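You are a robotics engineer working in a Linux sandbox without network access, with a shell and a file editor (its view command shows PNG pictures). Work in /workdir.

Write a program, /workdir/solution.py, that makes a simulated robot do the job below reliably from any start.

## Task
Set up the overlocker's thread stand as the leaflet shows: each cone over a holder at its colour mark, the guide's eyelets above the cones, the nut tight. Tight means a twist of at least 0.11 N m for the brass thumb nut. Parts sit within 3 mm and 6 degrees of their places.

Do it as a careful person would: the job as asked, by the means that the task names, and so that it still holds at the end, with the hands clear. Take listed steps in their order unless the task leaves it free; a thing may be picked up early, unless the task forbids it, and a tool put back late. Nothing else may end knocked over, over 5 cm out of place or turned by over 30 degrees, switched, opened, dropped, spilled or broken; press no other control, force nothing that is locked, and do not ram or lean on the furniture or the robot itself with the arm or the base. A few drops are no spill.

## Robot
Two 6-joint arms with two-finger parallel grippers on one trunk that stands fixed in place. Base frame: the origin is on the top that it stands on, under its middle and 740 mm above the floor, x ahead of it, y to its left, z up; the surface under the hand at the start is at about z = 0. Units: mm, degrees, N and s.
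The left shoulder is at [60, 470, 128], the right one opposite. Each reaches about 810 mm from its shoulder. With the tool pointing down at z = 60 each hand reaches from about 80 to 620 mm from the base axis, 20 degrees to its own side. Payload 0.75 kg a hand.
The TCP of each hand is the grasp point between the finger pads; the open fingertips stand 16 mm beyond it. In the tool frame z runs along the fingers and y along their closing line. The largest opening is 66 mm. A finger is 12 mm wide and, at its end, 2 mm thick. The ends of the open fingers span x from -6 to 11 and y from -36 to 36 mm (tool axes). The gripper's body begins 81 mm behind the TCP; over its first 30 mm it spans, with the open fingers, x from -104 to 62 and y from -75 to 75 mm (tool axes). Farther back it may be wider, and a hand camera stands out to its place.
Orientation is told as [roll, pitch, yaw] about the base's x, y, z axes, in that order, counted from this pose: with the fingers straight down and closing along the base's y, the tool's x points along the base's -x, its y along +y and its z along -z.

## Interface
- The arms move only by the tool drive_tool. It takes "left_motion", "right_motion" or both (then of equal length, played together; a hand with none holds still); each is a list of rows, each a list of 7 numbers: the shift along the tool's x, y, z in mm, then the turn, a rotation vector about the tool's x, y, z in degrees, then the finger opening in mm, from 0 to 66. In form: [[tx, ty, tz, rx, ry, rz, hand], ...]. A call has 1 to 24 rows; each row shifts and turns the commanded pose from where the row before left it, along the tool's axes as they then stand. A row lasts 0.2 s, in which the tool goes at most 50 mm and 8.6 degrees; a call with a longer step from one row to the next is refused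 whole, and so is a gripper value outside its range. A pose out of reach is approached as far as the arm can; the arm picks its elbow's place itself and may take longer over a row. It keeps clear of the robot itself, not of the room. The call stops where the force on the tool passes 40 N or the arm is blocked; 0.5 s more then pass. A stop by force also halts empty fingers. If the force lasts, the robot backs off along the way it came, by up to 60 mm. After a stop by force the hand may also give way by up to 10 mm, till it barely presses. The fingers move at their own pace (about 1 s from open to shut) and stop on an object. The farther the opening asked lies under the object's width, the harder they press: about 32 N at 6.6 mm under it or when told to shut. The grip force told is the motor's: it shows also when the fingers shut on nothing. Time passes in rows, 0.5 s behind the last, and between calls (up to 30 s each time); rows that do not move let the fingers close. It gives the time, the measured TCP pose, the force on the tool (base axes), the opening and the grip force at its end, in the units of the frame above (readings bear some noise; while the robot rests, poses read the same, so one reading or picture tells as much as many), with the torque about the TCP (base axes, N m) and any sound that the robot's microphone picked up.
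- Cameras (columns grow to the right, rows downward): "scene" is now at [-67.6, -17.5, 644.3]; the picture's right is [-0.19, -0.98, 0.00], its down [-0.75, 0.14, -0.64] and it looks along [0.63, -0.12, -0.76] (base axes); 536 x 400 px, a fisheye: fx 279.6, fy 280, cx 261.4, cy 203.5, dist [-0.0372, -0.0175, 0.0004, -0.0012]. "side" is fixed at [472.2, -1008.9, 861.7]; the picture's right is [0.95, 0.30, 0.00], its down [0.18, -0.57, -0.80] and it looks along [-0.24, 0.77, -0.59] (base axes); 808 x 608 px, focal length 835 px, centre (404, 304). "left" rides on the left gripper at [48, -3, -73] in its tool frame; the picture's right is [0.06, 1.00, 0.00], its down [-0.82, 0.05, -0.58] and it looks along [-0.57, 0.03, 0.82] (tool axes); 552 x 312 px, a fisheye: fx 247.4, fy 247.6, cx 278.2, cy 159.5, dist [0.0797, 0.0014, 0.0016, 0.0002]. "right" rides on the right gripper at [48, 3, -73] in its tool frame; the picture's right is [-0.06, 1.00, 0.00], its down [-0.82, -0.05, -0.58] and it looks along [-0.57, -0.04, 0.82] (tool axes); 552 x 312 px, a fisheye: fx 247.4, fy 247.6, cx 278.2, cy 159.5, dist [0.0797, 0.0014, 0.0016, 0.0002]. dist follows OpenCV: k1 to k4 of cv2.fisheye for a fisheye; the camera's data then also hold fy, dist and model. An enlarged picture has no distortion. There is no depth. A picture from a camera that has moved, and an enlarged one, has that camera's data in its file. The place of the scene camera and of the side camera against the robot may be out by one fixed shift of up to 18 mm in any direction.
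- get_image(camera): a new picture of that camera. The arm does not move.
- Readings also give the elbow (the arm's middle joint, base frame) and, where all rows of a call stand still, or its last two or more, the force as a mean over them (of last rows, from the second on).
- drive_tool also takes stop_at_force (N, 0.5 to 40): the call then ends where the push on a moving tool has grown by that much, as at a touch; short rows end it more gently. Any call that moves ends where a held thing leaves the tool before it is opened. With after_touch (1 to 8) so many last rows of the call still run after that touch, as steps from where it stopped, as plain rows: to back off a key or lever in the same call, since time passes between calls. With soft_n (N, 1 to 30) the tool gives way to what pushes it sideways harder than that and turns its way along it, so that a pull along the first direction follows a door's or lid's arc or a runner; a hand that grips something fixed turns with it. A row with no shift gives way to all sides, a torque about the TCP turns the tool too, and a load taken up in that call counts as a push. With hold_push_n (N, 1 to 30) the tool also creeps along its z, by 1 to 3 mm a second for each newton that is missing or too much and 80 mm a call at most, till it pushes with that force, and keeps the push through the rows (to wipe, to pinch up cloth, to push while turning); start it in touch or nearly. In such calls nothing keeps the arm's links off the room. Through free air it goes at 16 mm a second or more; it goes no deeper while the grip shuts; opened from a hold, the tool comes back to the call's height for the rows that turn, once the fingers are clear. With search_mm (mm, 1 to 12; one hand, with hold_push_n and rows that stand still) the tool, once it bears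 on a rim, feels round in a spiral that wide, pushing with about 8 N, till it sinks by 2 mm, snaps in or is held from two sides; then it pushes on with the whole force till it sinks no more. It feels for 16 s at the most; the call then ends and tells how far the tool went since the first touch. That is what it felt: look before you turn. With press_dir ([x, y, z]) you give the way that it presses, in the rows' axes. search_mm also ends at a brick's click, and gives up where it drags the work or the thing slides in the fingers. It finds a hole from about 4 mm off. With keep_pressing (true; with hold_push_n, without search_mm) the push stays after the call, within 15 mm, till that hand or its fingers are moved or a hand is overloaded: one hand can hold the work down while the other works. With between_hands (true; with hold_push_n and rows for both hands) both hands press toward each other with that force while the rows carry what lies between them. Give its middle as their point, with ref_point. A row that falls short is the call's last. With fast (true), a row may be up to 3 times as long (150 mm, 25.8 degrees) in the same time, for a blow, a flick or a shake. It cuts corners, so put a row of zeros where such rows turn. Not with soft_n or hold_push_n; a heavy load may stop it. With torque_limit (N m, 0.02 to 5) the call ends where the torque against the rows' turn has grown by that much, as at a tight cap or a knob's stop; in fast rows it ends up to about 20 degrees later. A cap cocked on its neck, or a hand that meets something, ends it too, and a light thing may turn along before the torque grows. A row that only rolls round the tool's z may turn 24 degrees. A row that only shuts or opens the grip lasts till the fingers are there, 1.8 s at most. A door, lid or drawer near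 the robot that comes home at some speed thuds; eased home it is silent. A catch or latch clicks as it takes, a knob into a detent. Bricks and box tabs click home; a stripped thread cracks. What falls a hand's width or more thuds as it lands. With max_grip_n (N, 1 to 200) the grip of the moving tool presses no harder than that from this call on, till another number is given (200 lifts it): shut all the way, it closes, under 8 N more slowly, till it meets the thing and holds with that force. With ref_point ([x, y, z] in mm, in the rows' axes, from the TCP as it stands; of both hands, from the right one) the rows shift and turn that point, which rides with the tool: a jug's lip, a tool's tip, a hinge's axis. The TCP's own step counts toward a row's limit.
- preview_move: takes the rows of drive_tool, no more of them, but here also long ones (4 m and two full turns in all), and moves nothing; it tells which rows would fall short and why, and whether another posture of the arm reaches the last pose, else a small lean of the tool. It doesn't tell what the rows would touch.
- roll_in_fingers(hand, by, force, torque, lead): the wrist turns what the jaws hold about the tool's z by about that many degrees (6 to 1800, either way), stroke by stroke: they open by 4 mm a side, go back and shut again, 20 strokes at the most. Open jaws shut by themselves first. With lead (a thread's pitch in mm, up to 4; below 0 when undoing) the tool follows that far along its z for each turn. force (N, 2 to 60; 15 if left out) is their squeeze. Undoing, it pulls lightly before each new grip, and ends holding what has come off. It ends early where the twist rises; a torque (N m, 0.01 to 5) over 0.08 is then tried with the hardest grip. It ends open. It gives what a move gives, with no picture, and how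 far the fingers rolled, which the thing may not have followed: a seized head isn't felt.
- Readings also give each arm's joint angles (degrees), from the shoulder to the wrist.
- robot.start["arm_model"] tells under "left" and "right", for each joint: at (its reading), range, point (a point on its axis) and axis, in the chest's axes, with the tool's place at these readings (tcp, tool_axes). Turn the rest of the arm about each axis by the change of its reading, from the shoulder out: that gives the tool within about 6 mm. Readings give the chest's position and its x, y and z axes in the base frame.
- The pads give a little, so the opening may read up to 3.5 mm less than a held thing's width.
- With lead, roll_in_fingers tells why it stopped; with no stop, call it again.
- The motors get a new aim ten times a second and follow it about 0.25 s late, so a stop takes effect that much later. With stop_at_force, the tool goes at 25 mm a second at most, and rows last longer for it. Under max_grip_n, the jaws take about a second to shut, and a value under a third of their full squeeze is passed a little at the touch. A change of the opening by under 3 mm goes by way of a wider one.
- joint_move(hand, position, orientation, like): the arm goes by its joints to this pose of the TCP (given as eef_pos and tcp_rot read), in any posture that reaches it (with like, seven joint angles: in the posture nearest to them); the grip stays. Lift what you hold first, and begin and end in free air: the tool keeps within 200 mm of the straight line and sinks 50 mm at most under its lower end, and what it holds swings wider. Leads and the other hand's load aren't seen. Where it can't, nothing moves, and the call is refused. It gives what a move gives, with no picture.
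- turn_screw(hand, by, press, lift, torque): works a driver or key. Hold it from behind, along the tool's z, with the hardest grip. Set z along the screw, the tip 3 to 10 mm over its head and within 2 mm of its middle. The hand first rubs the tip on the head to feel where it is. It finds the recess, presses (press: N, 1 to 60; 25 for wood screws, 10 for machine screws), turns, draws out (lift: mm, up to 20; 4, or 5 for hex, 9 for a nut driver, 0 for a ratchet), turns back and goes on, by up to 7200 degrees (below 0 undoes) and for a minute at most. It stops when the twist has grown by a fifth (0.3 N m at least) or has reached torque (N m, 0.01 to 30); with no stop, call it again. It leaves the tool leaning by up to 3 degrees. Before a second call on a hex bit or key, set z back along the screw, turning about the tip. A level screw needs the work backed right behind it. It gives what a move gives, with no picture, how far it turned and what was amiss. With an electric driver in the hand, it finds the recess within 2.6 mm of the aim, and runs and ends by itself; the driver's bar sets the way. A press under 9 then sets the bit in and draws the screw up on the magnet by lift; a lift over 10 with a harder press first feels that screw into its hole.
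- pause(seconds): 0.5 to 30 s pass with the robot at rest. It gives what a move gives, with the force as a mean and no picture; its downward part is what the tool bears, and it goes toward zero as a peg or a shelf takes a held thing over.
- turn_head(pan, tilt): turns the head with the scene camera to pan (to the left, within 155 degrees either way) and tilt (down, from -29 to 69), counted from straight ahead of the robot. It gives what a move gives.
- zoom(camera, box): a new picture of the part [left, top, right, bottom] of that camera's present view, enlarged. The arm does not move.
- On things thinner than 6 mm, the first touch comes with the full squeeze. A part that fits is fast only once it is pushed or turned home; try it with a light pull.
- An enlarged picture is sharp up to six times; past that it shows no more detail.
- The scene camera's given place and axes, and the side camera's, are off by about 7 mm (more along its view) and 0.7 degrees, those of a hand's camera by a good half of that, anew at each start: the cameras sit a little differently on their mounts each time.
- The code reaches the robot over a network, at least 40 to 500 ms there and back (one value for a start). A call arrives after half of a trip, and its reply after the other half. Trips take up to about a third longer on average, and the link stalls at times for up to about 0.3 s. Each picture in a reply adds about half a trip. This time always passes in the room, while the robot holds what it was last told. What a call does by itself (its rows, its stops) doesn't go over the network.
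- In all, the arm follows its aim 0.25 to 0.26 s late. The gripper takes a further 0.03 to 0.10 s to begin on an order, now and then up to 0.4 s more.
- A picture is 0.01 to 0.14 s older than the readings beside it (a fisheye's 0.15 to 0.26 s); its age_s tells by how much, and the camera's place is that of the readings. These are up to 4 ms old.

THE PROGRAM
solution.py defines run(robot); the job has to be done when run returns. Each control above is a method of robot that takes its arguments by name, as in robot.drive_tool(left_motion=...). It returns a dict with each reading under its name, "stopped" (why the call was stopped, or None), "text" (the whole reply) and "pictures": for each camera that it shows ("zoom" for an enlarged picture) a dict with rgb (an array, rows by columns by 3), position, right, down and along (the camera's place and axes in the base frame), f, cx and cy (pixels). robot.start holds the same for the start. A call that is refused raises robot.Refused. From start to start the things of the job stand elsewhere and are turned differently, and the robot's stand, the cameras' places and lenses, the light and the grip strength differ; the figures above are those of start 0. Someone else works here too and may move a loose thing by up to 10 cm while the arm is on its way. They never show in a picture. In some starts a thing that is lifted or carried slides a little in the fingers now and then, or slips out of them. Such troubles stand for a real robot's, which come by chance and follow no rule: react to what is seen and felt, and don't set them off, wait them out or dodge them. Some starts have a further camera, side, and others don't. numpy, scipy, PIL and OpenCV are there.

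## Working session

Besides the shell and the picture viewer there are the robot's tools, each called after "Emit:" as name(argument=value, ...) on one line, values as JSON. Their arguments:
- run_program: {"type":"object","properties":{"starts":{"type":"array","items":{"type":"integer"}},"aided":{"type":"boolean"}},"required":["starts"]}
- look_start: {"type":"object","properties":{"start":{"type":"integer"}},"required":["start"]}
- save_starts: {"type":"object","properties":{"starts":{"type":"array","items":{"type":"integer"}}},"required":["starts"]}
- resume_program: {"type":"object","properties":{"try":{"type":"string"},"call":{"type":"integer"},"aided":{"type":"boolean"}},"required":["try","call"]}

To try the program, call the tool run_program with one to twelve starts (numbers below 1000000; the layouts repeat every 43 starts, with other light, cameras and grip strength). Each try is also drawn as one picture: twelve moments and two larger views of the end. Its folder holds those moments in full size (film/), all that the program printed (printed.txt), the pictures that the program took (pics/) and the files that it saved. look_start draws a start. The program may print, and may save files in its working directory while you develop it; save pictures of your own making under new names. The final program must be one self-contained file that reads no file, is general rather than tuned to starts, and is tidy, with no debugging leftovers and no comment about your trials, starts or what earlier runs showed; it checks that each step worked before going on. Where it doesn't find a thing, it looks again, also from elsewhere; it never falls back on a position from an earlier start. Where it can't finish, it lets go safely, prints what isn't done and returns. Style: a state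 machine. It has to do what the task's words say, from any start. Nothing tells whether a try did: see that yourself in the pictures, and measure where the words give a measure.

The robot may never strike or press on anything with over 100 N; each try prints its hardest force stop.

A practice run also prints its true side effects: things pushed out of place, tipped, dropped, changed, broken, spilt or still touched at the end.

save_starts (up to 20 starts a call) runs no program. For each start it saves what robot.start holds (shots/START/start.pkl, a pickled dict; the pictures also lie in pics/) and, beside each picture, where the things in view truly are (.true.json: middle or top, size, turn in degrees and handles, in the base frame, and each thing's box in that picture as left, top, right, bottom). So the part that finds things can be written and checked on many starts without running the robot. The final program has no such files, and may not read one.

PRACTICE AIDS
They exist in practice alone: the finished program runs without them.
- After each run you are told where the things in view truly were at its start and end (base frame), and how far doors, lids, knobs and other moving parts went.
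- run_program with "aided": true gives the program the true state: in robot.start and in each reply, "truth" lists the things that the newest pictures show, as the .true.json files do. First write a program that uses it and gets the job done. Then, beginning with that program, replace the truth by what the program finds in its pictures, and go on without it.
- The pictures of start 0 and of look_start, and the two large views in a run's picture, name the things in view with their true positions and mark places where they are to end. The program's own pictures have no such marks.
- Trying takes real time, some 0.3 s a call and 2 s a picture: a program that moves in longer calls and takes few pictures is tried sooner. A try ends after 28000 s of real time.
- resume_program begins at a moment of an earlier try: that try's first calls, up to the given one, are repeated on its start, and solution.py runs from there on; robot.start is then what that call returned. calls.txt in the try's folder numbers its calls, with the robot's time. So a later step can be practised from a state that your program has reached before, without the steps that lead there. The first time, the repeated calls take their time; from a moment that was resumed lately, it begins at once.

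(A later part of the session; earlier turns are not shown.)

Emit:
run_program(starts=[42,315,317,319,321,323,325,327,329,333,340,342])

```text
start 42: the program ran to its end; ended at 1483 s after 842 calls; force stops 0; side effects: none; picture: runs/062_start42/film.png
truly, at the start (base frame, mm): white cone holder middle [162.0, 108.0, 20.0], turned -98.0 degrees; white cone holder middle [147.0, 326.0, 20.0], turned 146.0 degrees; white cone holder middle [349.0, 147.0, 20.0], turned -137.0 degrees; white cone holder middle [229.0, 244.0, 20.0], turned -34.0 degrees; yellow thread cone middle [380.0, -449.0, 55.0], turned -71.0 degrees; teal thread cone middle [77.0, -193.0, 55.0], turned 106.0 degrees; black thread cone middle [42.0, -286.0, 55.0], turned -89.0 degrees; red thread cone middle [266.0, -344.0, 55.0], turned 85.0 degrees; silver lower mast middle [440.0, 235.0, 59.0], turned -90.0 degrees; black upper mast middle [440.0, 165.0, 53.0], turned -90.0 degrees; grey thread guide middle [453.0, -171.0, 7.0], turned -94.0 degrees; brass thumb nut middle [474.0, 71.0, 6.0], turned -141.0 degrees; leaflet middle [620.0, 3.0, 133.0], turned -90.0 degrees
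truly, at the end (base frame, mm): white cone holder middle [295.0, -217.0, 36.0], turned -132.0 degrees; white cone holder middle [295.0, 17.0, 36.0], turned -130.0 degrees; white cone holder middle [294.0, -139.0, 36.0], turned -142.0 degrees; white cone holder middle [295.0, -61.0, 36.0], turned -45.0 degrees; yellow thread cone middle [294.0, 16.0, 71.0], turned -9.0 degrees; teal thread cone middle [294.0, -62.0, 71.0], turned 80.0 degrees; black thread cone middle [296.0, -138.0, 71.0], turned -121.0 degrees; red thread cone middle [294.0, -218.0, 71.0], turned 102.0 degrees; silver lower mast middle [355.0, -100.0, 71.0], turned -92.0 degrees; black upper mast middle [355.0, -100.0, 155.0], turned -89.0 degrees; grey thread guide middle [325.0, -99.0, 183.0], turned -91.0 degrees; brass thumb nut middle [355.0, -100.0, 196.0], turned 145.0 degrees
fetch: the black cone is not where it was
The thread stand is set up.

start 315: the program ran to its end; ended at 1244 s after 793 calls; force stops 0; side effects: none; picture: runs/062_start315/film.png
truly, at the start (base frame, mm): white cone holder middle [158.0, 231.0, 20.0], turned -52.0 degrees; white cone holder middle [244.0, 288.0, 20.0], turned 41.0 degrees; white cone holder middle [324.0, 251.0, 20.0], turned -35.0 degrees; white cone holder middle [346.0, 355.0, 20.0], turned 5.0 degrees; yellow thread cone middle [440.0, -340.0, 55.0], turned 28.0 degrees; teal thread cone middle [148.0, -186.0, 55.0], turned 12.0 degrees; black thread cone middle [95.0, -309.0, 55.0], turned -152.0 degrees; red thread cone middle [466.0, -232.0, 55.0], turned 41.0 degrees; silver lower mast middle [440.0, 335.0, 59.0], turned -90.0 degrees; black upper mast middle [440.0, 265.0, 53.0], turned -90.0 degrees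; grey thread guide middle [438.0, -38.0, 7.0], turned -87.0 degrees; brass thumb nut middle [527.0, 227.0, 6.0], turned -32.0 degrees; leaflet middle [647.0, -93.0, 133.0], turned -98.0 degrees
truly, at the end (base frame, mm): white cone holder middle [295.0, 38.0, 36.0], turned -46.0 degrees; white cone holder middle [295.0, 117.0, 36.0], turned 30.0 degrees; white cone holder middle [295.0, -39.0, 36.0], turned -26.0 degrees; white cone holder middle [295.0, -117.0, 36.0], turned -48.0 degrees; yellow thread cone middle [295.0, 117.0, 71.0], turned 79.0 degrees; teal thread cone middle [294.0, 39.0, 71.0], turned 3.0 degrees; black thread cone middle [295.0, -39.0, 71.0], turned -165.0 degrees; red thread cone middle [294.0, -118.0, 71.0], turned 75.0 degrees; silver lower mast middle [355.0, 0.0, 71.0], turned -89.0 degrees; black upper mast middle [355.0, 0.0, 155.0], turned -89.0 degrees; grey thread guide middle [326.0, 0.0, 183.0], turned -90.0 degrees; brass thumb nut middle [355.0, 0.0, 196.0], turned -102.0 degrees
fetch: the holder is not where it was
fetch: the red cone has slid till the fingers hold only its tip
The thread stand is set up.

start 317: the program ran to its end; ended at 1091 s after 727 calls; force stops 0; side effects: none; picture: runs/062_start317/film.png
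truly, at the start (base frame, mm): white cone holder middle [188.0, 221.0, 20.0], turned -80.0 degrees; white cone holder middle [118.0, 307.0, 20.0], turned -60.0 degrees; white cone holder middle [269.0, 369.0, 20.0], turned 90.0 degrees; white cone holder middle [348.0, 422.0, 20.0], turned 134.0 degrees; yellow thread cone middle [320.0, -315.0, 55.0], turned -18.0 degrees; teal thread cone middle [143.0, -56.0, 55.0], turned 166.0 degrees; black thread cone middle [174.0, -290.0, 55.0], turned -81.0 degrees; red thread cone middle [409.0, -192.0, 55.0], turned -88.0 degrees; silver lower mast middle [440.0, 435.0, 59.0], turned -90.0 degrees; black upper mast middle [440.0, 365.0, 53.0], turned -90.0 degrees; grey thread guide middle [466.0, -11.0, 7.0], turned -80.0 degrees; brass thumb nut middle [436.0, 174.0, 6.0], turned 116.0 degrees
truly, at the end (base frame, mm): white cone holder middle [296.0, 61.0, 36.0], turned -65.0 degrees; white cone holder middle [294.0, 217.0, 36.0], turned -52.0 degrees; white cone holder middle [295.0, -18.0, 36.0], turned 50.0 degrees; white cone holder middle [295.0, 138.0, 36.0], turned 118.0 degrees; yellow thread cone middle [294.0, 218.0, 71.0], turned 64.0 degrees; teal thread cone middle [295.0, 139.0, 71.0], turned -166.0 degrees; black thread cone middle [295.0, 61.0, 71.0], turned -70.0 degrees; red thread cone middle [294.0, -19.0, 71.0], turned -63.0 degrees; silver lower mast middle [355.0, 100.0, 71.0], turned -92.0 degrees; black upper mast middle [355.0, 100.0, 155.0], turned -90.0 degrees; grey thread guide middle [326.0, 100.0, 183.0], turned -91.0 degrees; brass thumb nut middle [355.0, 100.0, 196.0], turned 60.0 degrees
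The thread stand is set up.

start 319: the program ran to its end; ended at 1401 s after 743 calls; force stops 0; side effects: none; picture: runs/062_start319/film.png
truly, at the start (base frame, mm): white cone holder middle [121.0, 81.0, 20.0], turned 143.0 degrees; white cone holder middle [243.0, 183.0, 20.0], turned 42.0 degrees; white cone holder middle [385.0, 164.0, 20.0], turned -117.0 degrees; white cone holder middle [323.0, 283.0, 20.0], turned -61.0 degrees; yellow thread cone middle [422.0, -408.0, 55.0], turned 30.0 degrees; teal thread cone middle [159.0, -183.0, 55.0], turned -77.0 degrees; black thread cone middle [104.0, -300.0, 55.0], turned 143.0 degrees; red thread cone middle [293.0, -337.0, 55.0], turned 56.0 degrees; silver lower mast middle [440.0, 285.0, 59.0], turned -90.0 degrees; black upper mast middle [440.0, 215.0, 53.0], turned -90.0 degrees; grey thread guide middle [470.0, -106.0, 7.0], turned -95.0 degrees; brass thumb nut middle [452.0, 120.0, 6.0], turned -67.0 degrees; leaflet middle [636.0, -94.0, 133.0], turned -90.0 degrees
truly, at the end (base frame, mm): white cone holder middle [294.0, -167.0, 36.0], turned 114.0 degrees; white cone holder middle [295.0, -89.0, 36.0], turned 48.0 degrees; white cone holder middle [295.0, 67.0, 36.0], turned -175.0 degrees; white cone holder middle [295.0, -11.0, 36.0], turned -89.0 degrees; yellow thread cone middle [295.0, 67.0, 71.0], turned 91.0 degrees; teal thread cone middle [294.0, -9.0, 71.0], turned -88.0 degrees; black thread cone middle [294.0, -89.0, 71.0], turned 121.0 degrees; red thread cone middle [295.0, -166.0, 71.0], turned 80.0 degrees; silver lower mast middle [355.0, -50.0, 71.0], turned -89.0 degrees; black upper mast middle [355.0, -50.0, 155.0], turned -86.0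 degrees; grey thread guide middle [326.0, -50.0, 183.0], turned -90.0 degrees; brass thumb nut middle [355.0, -50.0, 196.0], turned -148.0 degrees
The thread stand is set up.

start 321: the program ran to its end; ended at 1259 s after 781 calls; force stops 0; side effects: none; picture: runs/062_start321/film.png
truly, at the start (base frame, mm): white cone holder middle [124.0, 235.0, 20.0], turned -12.0 degrees; white cone holder middle [131.0, 310.0, 20.0], turned -2.0 degrees; white cone holder middle [290.0, 305.0, 20.0], turned 105.0 degrees; white cone holder middle [214.0, 291.0, 20.0], turned -71.0 degrees; yellow thread cone middle [371.0, -356.0, 55.0], turned -77.0 degrees; teal thread cone middle [30.0, -130.0, 55.0], turned -73.0 degrees; black thread cone middle [60.0, -251.0, 55.0], turned -107.0 degrees; red thread cone middle [239.0, -281.0, 55.0], turned 24.0 degrees; silver lower mast middle [390.0, 285.0, 59.0], turned -90.0 degrees; black upper mast middle [390.0, 215.0, 53.0], turned -90.0 degrees; grey thread guide middle [392.0, -94.0, 7.0], turned -92.0 degrees; brass thumb nut middle [383.0, 84.0, 6.0], turned 74.0 degrees
truly, at the end (base frame, mm): white cone holder middle [245.0, -168.0, 36.0], turned 5.0 degrees; white cone holder middle [245.0, -11.0, 36.0], turned -5.0 degrees; white cone holder middle [245.0, 68.0, 36.0], turned 91.0 degrees; white cone holder middle [245.0, -90.0, 36.0], turned -109.0 degrees; yellow thread cone middle [245.0, 67.0, 71.0], turned -23.0 degrees; teal thread cone middle [244.0, -11.0, 71.0], turned -101.0 degrees; black thread cone middle [244.0, -89.0, 71.0], turned -136.0 degrees; red thread cone middle [244.0, -167.0, 71.0], turned 40.0 degrees; silver lower mast middle [305.0, -50.0,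 71.0], turned -91.0 degrees; black upper mast middle [305.0, -50.0, 155.0], turned -89.0 degrees; grey thread guide middle [275.0, -51.0, 183.0], turned -90.0 degrees; brass thumb nut middle [305.0, -50.0, 196.0], turned -19.0 degrees
The thread stand is set up.

start 323: the program ran to its end; ended at 1212 s after 783 calls; force stops 0; side effects: none; picture: runs/062_start323/film.png
truly, at the start (base frame, mm): white cone holder middle [182.0, 159.0, 20.0], turned -167.0 degrees; white cone holder middle [266.0, 327.0, 20.0], turned -94.0 degrees; white cone holder middle [294.0, 190.0, 20.0], turned -126.0 degrees; white cone holder middle [366.0, 287.0, 20.0], turned -99.0 degrees; yellow thread cone middle [271.0, -348.0, 55.0], turned -34.0 degrees; teal thread cone middle [149.0, -103.0, 55.0], turned -104.0 degrees; black thread cone middle [38.0, -288.0, 55.0], turned 77.0 degrees; red thread cone middle [403.0, -335.0, 55.0], turned 141.0 degrees; silver lower mast middle [440.0, 285.0, 59.0], turned -90.0 degrees; black upper mast middle [440.0, 215.0, 53.0], turned -90.0 degrees; grey thread guide middle [446.0, -103.0, 7.0], turned -83.0 degrees; brass thumb nut middle [449.0, 117.0, 6.0], turned 125.0 degrees; leaflet middle [645.0, -140.0, 133.0], turned -81.0 degrees
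truly, at the end (base frame, mm): white cone holder middle [295.0, -166.0, 36.0], turned 167.0 degrees; white cone holder middle [294.0, -11.0, 36.0], turned -124.0 degrees; white cone holder middle [295.0, -89.0, 36.0], turned -118.0 degrees; white cone holder middle [295.0, 68.0, 36.0], turned -128.0 degrees; yellow thread cone middle [295.0, 67.0, 71.0], turned 1.0 degrees; teal thread cone middle [294.0, -10.0, 71.0], turned -118.0 degrees; black thread cone middle [294.0, -89.0, 71.0], turned 39.0 degrees; red thread cone middle [293.0, -166.0, 71.0], turned 171.0 degrees; silver lower mast middle [355.0, -50.0, 71.0], turned -91.0 degrees; black upper mast middle [355.0, -50.0, 155.0], turned -88.0 degrees; grey thread guide middle [325.0, -50.0, 183.0], turned -89.0 degrees; brass thumb nut middle [355.0, -50.0, 196.0], turned 55.0 degrees
fetch: the holder is not where it was
straighten: the guide does not stand straight
The thread stand is set up.

start 325: the program ran to its end; ended at 1325 s after 767 calls; force stops 1, the hardest at 40 N; side effects: none; picture: runs/062_start325/film.png
truly, at the start (base frame, mm): white cone holder middle [172.0, 108.0, 20.0], turned -31.0 degrees; white cone holder middle [320.0, 214.0, 20.0], turned -50.0 degrees; white cone holder middle [411.0, 82.0, 20.0], turned -72.0 degrees; white cone holder middle [416.0, 351.0, 20.0], turned -16.0 degrees; yellow thread cone middle [355.0, -443.0, 55.0], turned -105.0 degrees; teal thread cone middle [204.0, -320.0, 55.0], turned 5.0 degrees; black thread cone middle [252.0, -513.0, 55.0], turned -49.0 degrees; red thread cone middle [369.0, -346.0, 55.0], turned 33.0 degrees; silver lower mast middle [440.0, 235.0, 59.0], turned -90.0 degrees; black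 upper mast middle [440.0, 165.0, 53.0], turned -90.0 degrees; grey thread guide middle [463.0, -119.0, 7.0], turned -93.0 degrees; brass thumb nut middle [476.0, 80.0, 6.0], turned 96.0 degrees; leaflet middle [657.0, -188.0, 133.0], turned -93.0 degrees
truly, at the end (base frame, mm): white cone holder middle [295.0, -216.0, 36.0], turned -63.0 degrees; white cone holder middle [295.0, -60.0, 36.0], turned -72.0 degrees; white cone holder middle [295.0, -139.0, 36.0], turned -60.0 degrees; white cone holder middle [295.0, 17.0, 36.0], turned -60.0 degrees; yellow thread cone middle [296.0, 17.0, 71.0], turned -44.0 degrees; teal thread cone middle [294.0, -62.0, 71.0], turned 22.0 degrees; black thread cone middle [295.0, -139.0, 71.0], turned 19.0 degrees; red thread cone middle [295.0, -217.0, 71.0], turned 62.0 degrees; silver lower mast middle [355.0, -100.0, 71.0], turned -93.0 degrees; black upper mast middle [355.0, -100.0, 155.0], turned -90.0 degrees; grey thread guide middle [325.0, -100.0, 183.0], turned -89.0 degrees; brass thumb nut middle [355.0, -100.0, 196.0], turned 13.0 degrees
carry: stopped in row 10 (left hand): the force on the tool passed its limit at 40 N (the readings are from after the stop); the commanded pose is now the measured one
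The thread stand is set up.

start 327: the program ran to its end; ended at 1259 s after 684 calls; force stops 0; side effects: none; picture: runs/062_start327/film.png
truly, at the start (base frame, mm): white cone holder middle [138.0, 238.0, 20.0], turned 176.0 degrees; white cone holder middle [211.0, 375.0, 20.0], turned -57.0 degrees; white cone holder middle [364.0, 158.0, 20.0], turned 10.0 degrees; white cone holder middle [220.0, 214.0, 20.0], turned -176.0 degrees; yellow thread cone middle [388.0, -421.0, 55.0], turned 145.0 degrees; teal thread cone middle [73.0, -102.0, 55.0], turned -135.0 degrees; black thread cone middle [0.0, -294.0, 55.0], turned 133.0 degrees; red thread cone middle [369.0, -323.0, 55.0], turned 92.0 degrees; silver lower mast middle [340.0, 335.0, 59.0], turned -90.0 degrees; black upper mast middle [340.0, 265.0, 53.0], turned -90.0 degrees; grey thread guide middle [339.0, -119.0, 7.0], turned -90.0 degrees; brass thumb nut middle [396.0, 60.0, 6.0], turned -48.0 degrees
truly, at the end (base frame, mm): white cone holder middle [195.0, 39.0, 36.0], turned 174.0 degrees; white cone holder middle [195.0, 118.0, 36.0], turned -93.0 degrees; white cone holder middle [195.0, -117.0, 36.0], turned -6.0 degrees; white cone holder middle [195.0, -39.0, 36.0], turned 152.0 degrees; yellow thread cone middle [195.0, 118.0, 71.0], turned -142.0 degrees; teal thread cone middle [195.0, 39.0, 71.0], turned -147.0 degrees; black thread cone middle [194.0, -39.0, 71.0], turned 101.0 degrees; red thread cone middle [194.0, -118.0, 71.0], turned 136.0 degrees; silver lower mast middle [255.0, 0.0, 71.0], turned -92.0 degrees; black upper mast middle [255.0, 0.0, 155.0], turned -90.0 degrees; grey thread guide middle [225.0, 0.0, 183.0], turned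 -90.0 degrees; brass thumb nut middle [255.0, 0.0, 196.0], turned -92.0 degrees
The thread stand is set up.

start 329: the program ran to its end; ended at 1185 s after 736 calls; force stops 0; side effects: none; picture: runs/062_start329/film.png
truly, at the start (base frame, mm): white cone holder middle [192.0, 236.0, 20.0], turned 7.0 degrees; white cone holder middle [199.0, 407.0, 20.0], turned 46.0 degrees; white cone holder middle [363.0, 242.0, 20.0], turned 127.0 degrees; white cone holder middle [329.0, 340.0, 20.0], turned 73.0 degrees; yellow thread cone middle [287.0, -352.0, 55.0], turned 102.0 degrees; teal thread cone middle [105.0, -82.0, 55.0], turned 86.0 degrees; black thread cone middle [66.0, -292.0, 55.0], turned -49.0 degrees; red thread cone middle [338.0, -271.0, 55.0], turned 2.0 degrees; silver lower mast middle [440.0, 335.0, 59.0], turned -90.0 degrees; black upper mast middle [440.0, 265.0, 53.0], turned -90.0 degrees; grey thread guide middle [449.0, -56.0, 7.0], turned 107.0 degrees; brass thumb nut middle [476.0, 145.0, 6.0], turned -111.0 degrees
truly, at the end (base frame, mm): white cone holder middle [295.0, -39.0, 36.0], turned 17.0 degrees; white cone holder middle [295.0, 118.0, 36.0], turned 84.0 degrees; white cone holder middle [295.0, -117.0, 36.0], turned 94.0 degrees; white cone holder middle [295.0, 39.0, 36.0], turned 52.0 degrees; yellow thread cone middle [296.0, 118.0, 71.0], turned 143.0 degrees; teal thread cone middle [295.0, 39.0, 71.0], turned 112.0 degrees; black thread cone middle [295.0, -40.0, 71.0], turned -80.0 degrees; red thread cone middle [295.0, -117.0, 71.0], turned 21.0 degrees; silver lower mast middle [355.0, 0.0, 71.0], turned -88.0 degrees; black upper mast middle [355.0, 0.0, 155.0], turned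 -89.0 degrees; grey thread guide middle [325.0, 0.0, 183.0], turned -90.0 degrees; brass thumb nut middle [355.0, 0.0, 196.0], turned -167.0 degrees
The thread stand is set up.

start 333: the program ran to its end; ended at 1182 s after 754 calls; force stops 0; side effects: none; picture: runs/062_start333/film.png
truly, at the start (base frame, mm): white cone holder middle [104.0, 188.0, 20.0], turned 154.0 degrees; white cone holder middle [171.0, 326.0, 20.0], turned 150.0 degrees; white cone holder middle [342.0, 224.0, 20.0], turned -160.0 degrees; white cone holder middle [410.0, 447.0, 20.0], turned 98.0 degrees; yellow thread cone middle [385.0, -352.0, 55.0], turned -21.0 degrees; teal thread cone middle [248.0, -242.0, 55.0], turned 155.0 degrees; black thread cone middle [208.0, -359.0, 55.0], turned -153.0 degrees; red thread cone middle [354.0, -247.0, 55.0], turned -26.0 degrees; silver lower mast middle [440.0, 335.0, 59.0], turned -90.0 degrees; black upper mast middle [440.0, 265.0, 53.0], turned -90.0 degrees; grey thread guide middle [480.0, -50.0, 7.0], turned 98.0 degrees; brass thumb nut middle [417.0, 163.0, 6.0], turned -117.0 degrees; leaflet middle [660.0, -16.0, 133.0], turned -88.0 degrees
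truly, at the end (base frame, mm): white cone holder middle [295.0, -39.0, 36.0], turned -169.0 degrees; white cone holder middle [295.0, 39.0, 36.0], turned 144.0 degrees; white cone holder middle [295.0, -117.0, 36.0], turned -172.0 degrees; white cone holder middle [295.0, 117.0, 36.0], turned 49.0 degrees; yellow thread cone middle [295.0, 117.0, 71.0], turned 26.0 degrees; teal thread cone middle [294.0, 40.0, 71.0], turned 173.0 degrees; black thread cone middle [294.0, -38.0, 71.0], turned -126.0 degrees; red thread cone middle [294.0, -117.0, 71.0], turned -5.0 degrees; silver lower mast middle [355.0, 0.0, 71.0], turned -88.0 degrees; black upper mast middle [355.0, 0.0, 155.0], turned -88.0 degrees; grey thread guide middle [326.0, 0.0, 183.0], turned -90.0 degrees; brass thumb nut middle [355.0, 0.0, 196.0], turned -160.0 degrees
The thread stand is set up.

start 340: the program ran to its end; ended at 1162 s after 713 calls; force stops 0; side effects: none; picture: runs/062_start340/film.png
truly, at the start (base frame, mm): white cone holder middle [119.0, 168.0, 20.0], turned 169.0 degrees; white cone holder middle [149.0, 249.0, 20.0], turned -35.0 degrees; white cone holder middle [226.0, 212.0, 20.0], turned -178.0 degrees; white cone holder middle [217.0, 330.0, 20.0], turned -97.0 degrees; yellow thread cone middle [362.0, -404.0, 55.0], turned 36.0 degrees; teal thread cone middle [28.0, -221.0, 55.0], turned 74.0 degrees; black thread cone middle [185.0, -341.0, 55.0], turned -172.0 degrees; red thread cone middle [315.0, -249.0, 55.0], turned -70.0 degrees; silver lower mast middle [340.0, 285.0, 59.0], turned -90.0 degrees; black upper mast middle [340.0, 215.0, 53.0], turned -90.0 degrees; grey thread guide middle [339.0, -55.0, 7.0], turned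 -88.0 degrees; brass thumb nut middle [362.0, 168.0, 6.0], turned -74.0 degrees; leaflet middle [536.0, -59.0, 133.0], turned -91.0 degrees
truly, at the end (base frame, mm): white cone holder middle [195.0, -167.0, 36.0], turned 149.0 degrees; white cone holder middle [195.0, -12.0, 36.0], turned -40.0 degrees; white cone holder middle [195.0, -89.0, 36.0], turned 156.0 degrees; white cone holder middle [195.0, 67.0, 36.0], turned -124.0 degrees; yellow thread cone middle [196.0, 68.0, 71.0], turned 102.0 degrees; teal thread cone middle [195.0, -12.0, 71.0], turned 52.0 degrees; black thread cone middle [195.0, -90.0, 71.0], turned -148.0 degrees; red thread cone middle [195.0, -168.0, 71.0], turned -45.0 degrees; silver lower mast middle [255.0, -50.0, 71.0], turned -90.0 degrees; black upper mast middle [255.0, -50.0, 155.0], turned -87.0 degrees; grey thread guide middle [226.0, -50.0, 183.0], turned -90.0 degrees; brass thumb nut middle [255.0, -50.0, 196.0], turned -97.0 degrees
The thread stand is set up.

start 342: the program ran to its end; ended at 1176 s after 763 calls; force stops 0; side effects: none; picture: runs/062_start342/film.png
truly, at the start (base frame, mm): white cone holder middle [131.0, 78.0, 20.0], turned 120.0 degrees; white cone holder middle [276.0, 215.0, 20.0], turned -51.0 degrees; white cone holder middle [364.0, 160.0, 20.0], turned -24.0 degrees; white cone holder middle [349.0, 342.0, 20.0], turned 132.0 degrees; yellow thread cone middle [438.0, -424.0, 55.0], turned -161.0 degrees; teal thread cone middle [117.0, -273.0, 55.0], turned 141.0 degrees; black thread cone middle [220.0, -504.0, 55.0], turned 135.0 degrees; red thread cone middle [274.0, -303.0, 55.0], turned -83.0 degrees; silver lower mast middle [440.0, 285.0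, 59.0], turned -90.0 degrees; black upper mast middle [440.0, 215.0, 53.0], turned -90.0 degrees; grey thread guide middle [474.0, -117.0, 7.0], turned 85.0 degrees; brass thumb nut middle [439.0, 127.0, 6.0], turned -169.0 degrees; leaflet middle [642.0, -99.0, 133.0], turned -91.0 degrees
truly, at the end (base frame, mm): white cone holder middle [295.0, -167.0, 36.0], turned 89.0 degrees; white cone holder middle [295.0, -11.0, 36.0], turned -64.0 degrees; white cone holder middle [295.0, -89.0, 36.0], turned -31.0 degrees; white cone holder middle [295.0, 67.0, 36.0], turned 68.0 degrees; yellow thread cone middle [295.0, 67.0, 71.0], turned -98.0 degrees; teal thread cone middle [295.0, -11.0, 71.0], turned 122.0 degrees; black thread cone middle [294.0, -90.0, 71.0], turned -150.0 degrees; red thread cone middle [296.0, -167.0, 71.0], turned -66.0 degrees; silver lower mast middle [355.0, -50.0, 71.0], turned -92.0 degrees; black upper mast middle [355.0, -50.0, 155.0], turned -90.0 degrees; grey thread guide middle [326.0, -50.0, 183.0], turned -90.0 degrees; brass thumb nut middle [355.0, -50.0, 196.0], turned 110.0 degrees
fetch: the teal cone is not where it was
The thread stand is set up.
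```

```bash
cd /workdir; ls runs/062_start325 runs/062_start325/film | head -40; grep -n -i "force\|stop" runs/062_start325/calls.txt | grep -v "stop_at\|torque_limit" | cut -c1-260 | head; head -5 runs/062_start325/calls.txt | cut -c1-250
```

```text
runs/062_start325:
calls.txt
film
film.png
pics
printed.txt
solution.py

runs/062_start325/film:
00_0s.png
01_50s.png
02_135s.png
03_202s.png
04_287s.png
05_426s.png
06_583s.png
07_670s.png
08_784s.png
09_912s.png
10_1192s.png
11_1325s.png
1 0.9 s joint_move
2 4.6 s drive_tool
3 5.6 s joint_move
4 9.2 s drive_tool
5 10.6 s turn_head
```

View /workdir/runs/062_start325/film.png

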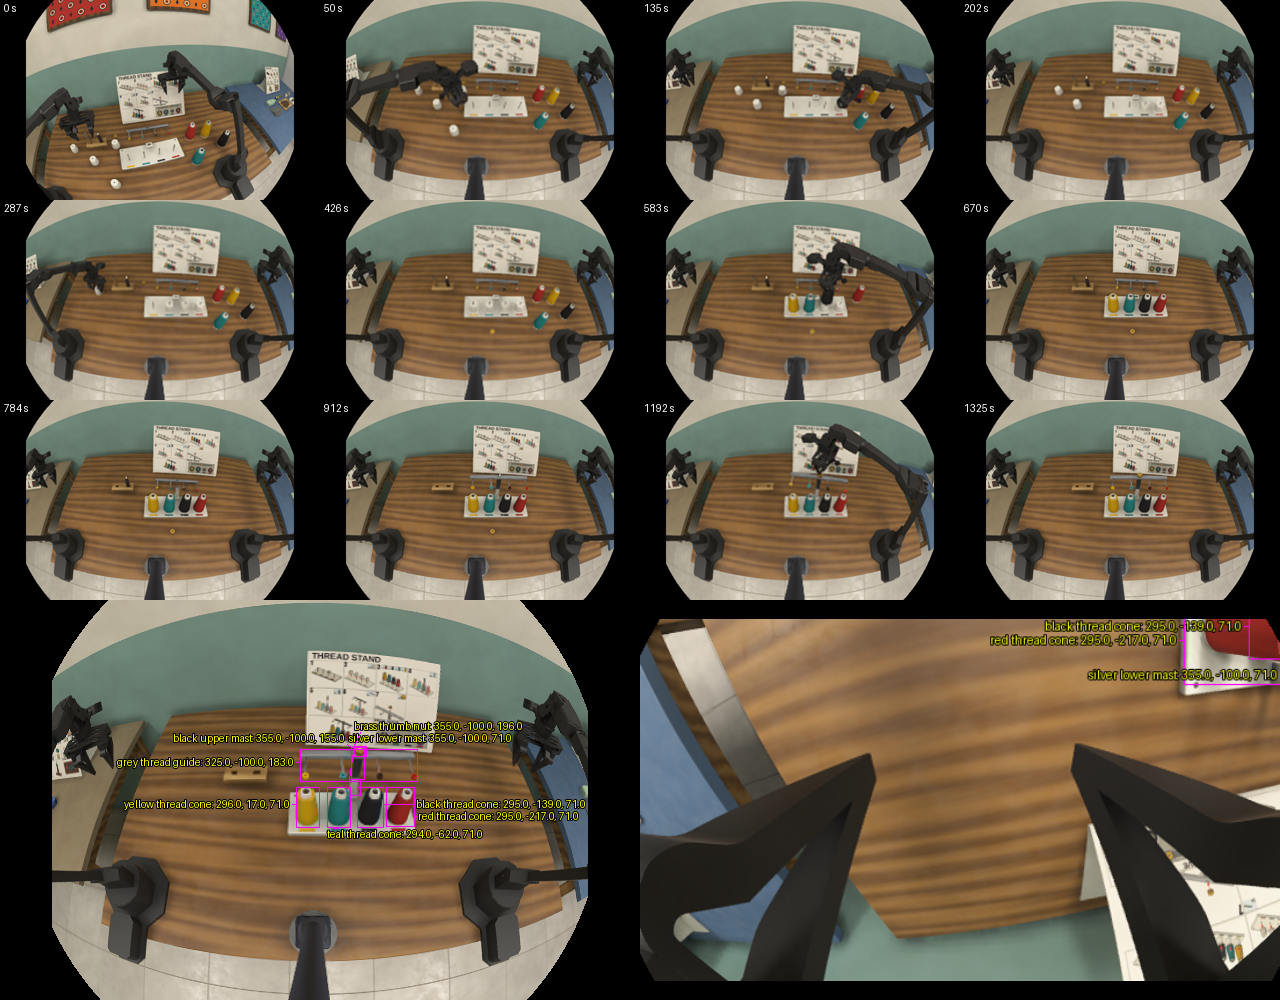

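View /workdir/runs/062_start42/film.png

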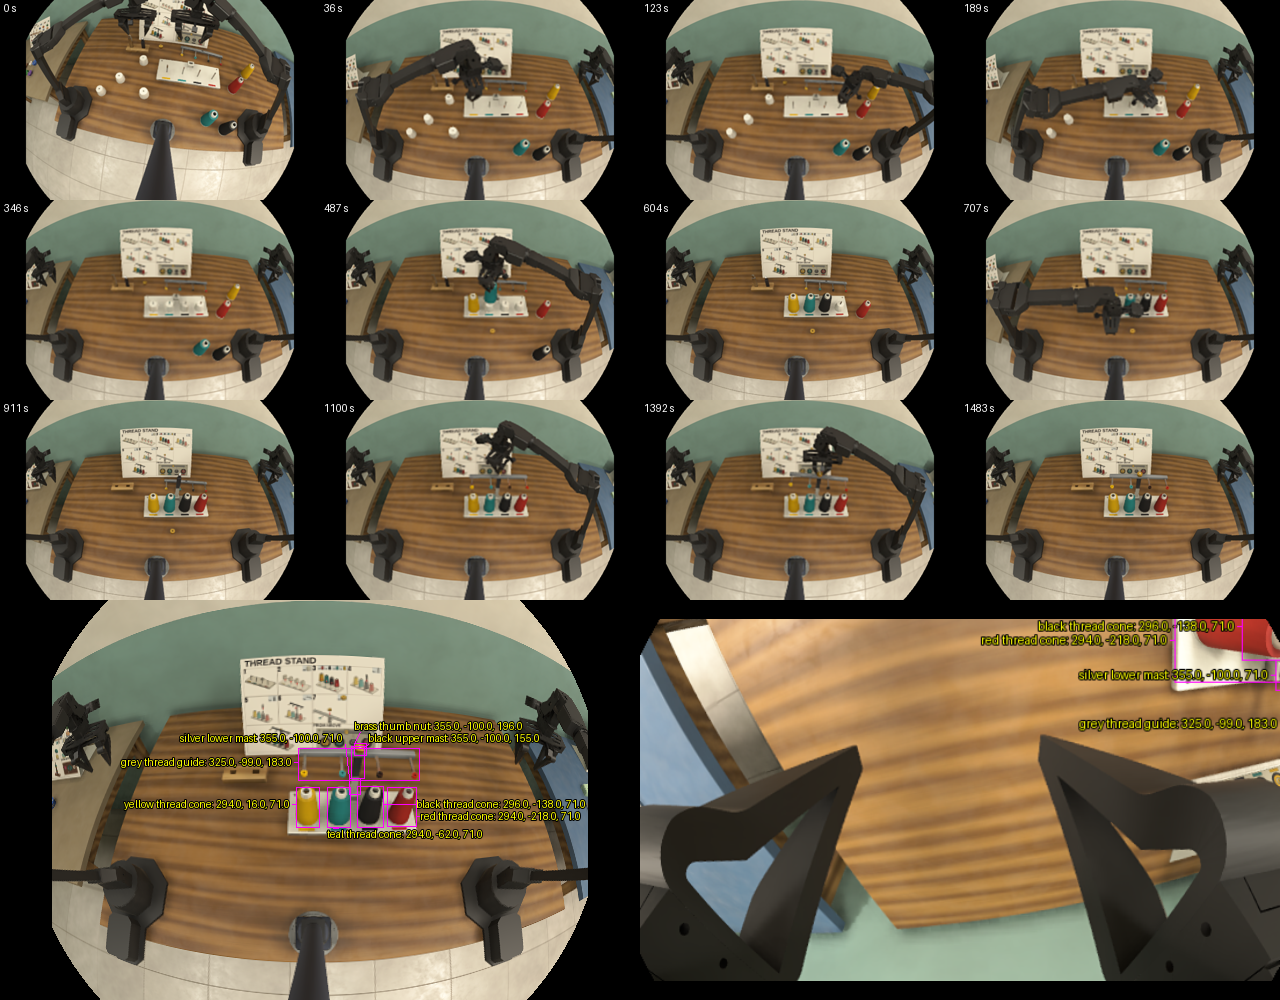

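```bash
cd /workdir && cat runs/062_start325/printed.txt; awk '{ $1="";$2="";$3=""; print}' runs/062_start325/calls.txt | sort | uniq -c | sort -rn | head; ls runs/062_start325/pics | head -400 | tr '\n' ' ' | cut -c1-3000; echo; sed -n 60,260p runs/062_start325/calls.txt | awk '{printf "%s:%s:%s ", $1,$2,substr($4,1,5)}'
```

```text
carry: stopped in row 10 (left hand): the force on the tool passed its limit at 40 N (the readings are from after the stop); the commanded pose is now the measured one
The thread stand is set up.
    490    drive_tool
    113    zoom
     78    pause
     52    joint_move
     17    turn_head
     17    get_image
000_left.json 000_left.png 000_right.json 000_right.png 000_scene.json 000_scene.png 000_side.json 000_side.png 007_scene.json 007_scene.png 008_zoom.json 008_zoom.png 010_scene.json 010_scene.png 011_zoom.json 011_zoom.png 012_zoom.json 012_zoom.png 013_zoom.json 013_zoom.png 014_zoom.json 014_zoom.png 015_zoom.json 015_zoom.png 016_zoom.json 016_zoom.png 017_zoom.json 017_zoom.png 018_zoom.json 018_zoom.png 019_zoom.json 019_zoom.png 021_zoom.json 021_zoom.png 022_zoom.json 022_zoom.png 023_zoom.json 023_zoom.png 027_zoom.json 027_zoom.png 029_zoom.json 029_zoom.png 034_zoom.json 034_zoom.png 036_zoom.json 036_zoom.png 041_zoom.json 041_zoom.png 046_zoom.json 046_zoom.png 052_zoom.json 052_zoom.png 055_zoom.json 055_zoom.png 060_zoom.json 060_zoom.png 062_zoom.json 062_zoom.png 067_zoom.json 067_zoom.png 072_zoom.json 072_zoom.png 077_zoom.json 077_zoom.png 090_zoom.json 090_zoom.png 092_zoom.json 092_zoom.png 109_zoom.json 109_zoom.png 114_scene.json 114_scene.png 115_zoom.json 115_zoom.png 116_zoom.json 116_zoom.png 121_zoom.json 121_zoom.png 133_zoom.json 133_zoom.png 135_zoom.json 135_zoom.png 152_zoom.json 152_zoom.png 157_scene.json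 157_scene.png 158_zoom.json 158_zoom.png 159_zoom.json 159_zoom.png 162_zoom.json 162_zoom.png 172_zoom.json 172_zoom.png 174_zoom.json 174_zoom.png 199_zoom.json 199_zoom.png 205_scene.json 205_scene.png 206_zoom.json 206_zoom.png 207_zoom.json 207_zoom.png 210_zoom.json 210_zoom.png 219_zoom.json 219_zoom.png 221_zoom.json 221_zoom.png 235_zoom.json 235_zoom.png 241_scene.json 241_scene.png 242_zoom.json 242_zoom.png 243_zoom.json 243_zoom.png 247_zoom.json 247_zoom.png 261_zoom.json 261_zoom.png 263_zoom.json 263_zoom.png 276_scene.json 276_scene.png 277_zoom.json 277_zoom.png 281_zoom.json 281_zoom.png 290_zoom.json 290_zoom.png 292_zoom.json 292_zoom.png 304_scene.json 304_scene.png 305_zoom.json 305_zoom.png 308_zoom.json 308_zoom.png 319_zoom.json 319_zoom.png 321_zoom.json 321_zoom.png 342_zoom.json 342_zoom.png 346_scene.json 346_scene.png 347_zoom.json 347_zoom.png 348_zoom.json 348_zoom.png 351_zoom.json 351_zoom.png 360_zoom.json 360_zoom.png 362_zoom.json 362_zoom.png 387_zoom.json 387_zoom.png 391_scene.json 391_scene.png 392_zoom.json 392_zoom.png 393_zoom.json 393_zoom.png 396_zoom.json 396_zoom.png 406_zoom.json 406_zoom.png 408_zoom.json 408_zoom.png 429_zoom.json 429_zoom.png 434_scene.json 434_scene.png 435_zoom.json 435_zoom.png 436_zoom.json 436_zoom.png 439_zoom.json 439_zoom.png 448_zoom.json 448_zoom.png 450_zoom.json 450_zoom.png 467_zoom.json 467_zoom.png 471_scene.json 471_scene.png 472_zoom.json 472_zoom.png 473_zoom.json 473_zoom.png 476_zoom.json 476_zoom.png 486_zoom.json 486_zoom.png 488_zoom.json 488_zoom.png 500_scene.json 500_scene.png 504_zoom.json 504_zoom.png 514_zoom.json 514_zoom.png 516_zoom.json 516_zoom.png 537_zoom.json 537_zoom.png 541_scene.json 541_scene.png 542_zoom.json 542_zoom.png 545_zoom.json 545_zoom.png 559_zoom.json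 559_zoom.png 561_zoom.json 561_zoom.pn

60:84.0:drive 61:84.3:zoom 62:85.7:pause 63:87.2:joint 64:91.8:drive 65:92.0:zoom 66:93.4:pause 67:96.1:drive 68:97.2:drive 69:98.3:drive 70:99.5:drive 71:100.6:drive 72:102.4:drive 73:104.4:drive 74:110.9:drive 75:111.1:zoom 76:112.5:pause 77:113.0:zoom 78:114.3:pause 79:116.2:drive 80:117.9:drive 81:119.1:drive 82:120.3:drive 83:121.5:drive 84:123.4:drive 85:126.5:drive 86:128.7:drive 87:129.8:drive 88:131.0:drive 89:133.0:drive 90:134.7:drive 91:135.0:zoom 92:136.3:pause 93:140.8:drive 94:142.1:turn_ 95:142.3:get_i 96:142.7:zoom 97:143.3:zoom 98:144.9:joint 99:150.6:drive 100:152.4:drive 101:152.6:zoom 102:153.9:pause 103:156.7:drive 104:157.8:drive 105:159.0:drive 106:160.2:drive 107:161.5:drive 108:163.4:drive 109:165.3:drive 110:170.6:drive 111:170.8:zoom 112:172.2:pause 113:172.7:zoom 114:174.0:pause 115:175.9:drive 116:177.7:drive 117:178.8:drive 118:180.0:drive 119:181.1:drive 120:182.2:drive 121:184.2:drive 122:187.3:drive 123:189.5:drive 124:190.9:drive 125:192.0:drive 126:194.0:drive 127:195.7:drive 128:196.0:zoom 129:197.3:pause 130:202.5:drive 131:203.7:turn_ 132:203.9:get_i 133:204.3:zoom 134:204.9:zoom 135:206.4:joint 136:211.0:drive 137:211.3:zoom 138:212.6:pause 139:215.3:drive 140:216.4:drive 141:217.8:drive 142:219.6:drive 143:221.6:drive 144:227.2:drive 145:227.5:zoom 146:228.8:pause 147:229.2:zoom 148:230.6:pause 149:232.5:drive 150:234.1:drive 151:235.3:drive 152:236.4:drive 153:237.6:drive 154:238.7:drive 155:239.9:drive 156:241.0:drive 157:242.2:drive 158:243.3:drive 159:244.5:drive 160:245.8:drive 161:246.9:drive 162:248.1:drive 163:250.1:drive 164:253.2:drive 165:255.4:drive 166:256.5:drive 167:257.6:drive 168:259.6:drive 169:261.4:drive 170:261.6:zoom 171:263.0:pause 172:268.7:drive 173:270.2:drive 174:271.4:turn_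 175:271.7:get_i 176:272.1:zoom 177:272.6:zoom 178:273.9:joint 179:277.9:drive 180:278.2:zoom 181:279.5:pause 182:282.2:drive 183:283.3:drive 184:284.7:drive 185:286.6:drive 186:288.5:drive 187:295.1:drive 188:295.3:zoom 189:296.6:pause 190:297.0:zoom 191:298.4:pause 192:300.3:drive 193:302.1:drive 194:303.3:drive 195:304.4:drive 196:306.6:drive 197:309.8:drive 198:311.9:drive 199:313.1:drive 200:314.2:drive 201:316.2:drive 202:318.0:drive 203:318.3:zoom 204:319.6:pause 205:325.3:drive 206:326.2:drive 207:327.5:turn_ 208:327.7:get_i 209:328.1:zoom 210:328.6:zoom 211:330.0:joint 212:335.6:drive 213:336.6:drive 214:336.8:zoom 215:338.1:pause 216:340.8:drive 217:342.0:drive 218:343.1:drive 219:344.5:drive 220:345.9:drive 221:347.8:drive 222:351.5:drive 223:352.4:joint 224:353.4:joint 225:354.3:drive 226:356.5:drive 227:356.7:zoom 228:358.1:pause 229:358.5:zoom 230:359.9:pause 231:362.2:drive 232:363.7:drive 233:365.2:drive 234:366.4:drive 235:367.7:drive 236:369.6:drive 237:371.4:drive 238:377.0:drive 239:377.9:drive 240:379.2:turn_ 241:379.4:get_i 242:379.9:zoom 243:381.3:joint 244:386.9:drive 245:387.8:drive 246:388.1:zoom 247:389.4:pause 248:392.0:drive 249:393.1:drive 250:394.5:drive 251:395.8:drive 252:397.8:drive 253:403.8:drive 254:404.0:zoom 255:405.4:pause 256:405.7:zoom 257:407.1:pause 258:409.3:drive 259:410.8:drive 260:412.0:drive 
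```

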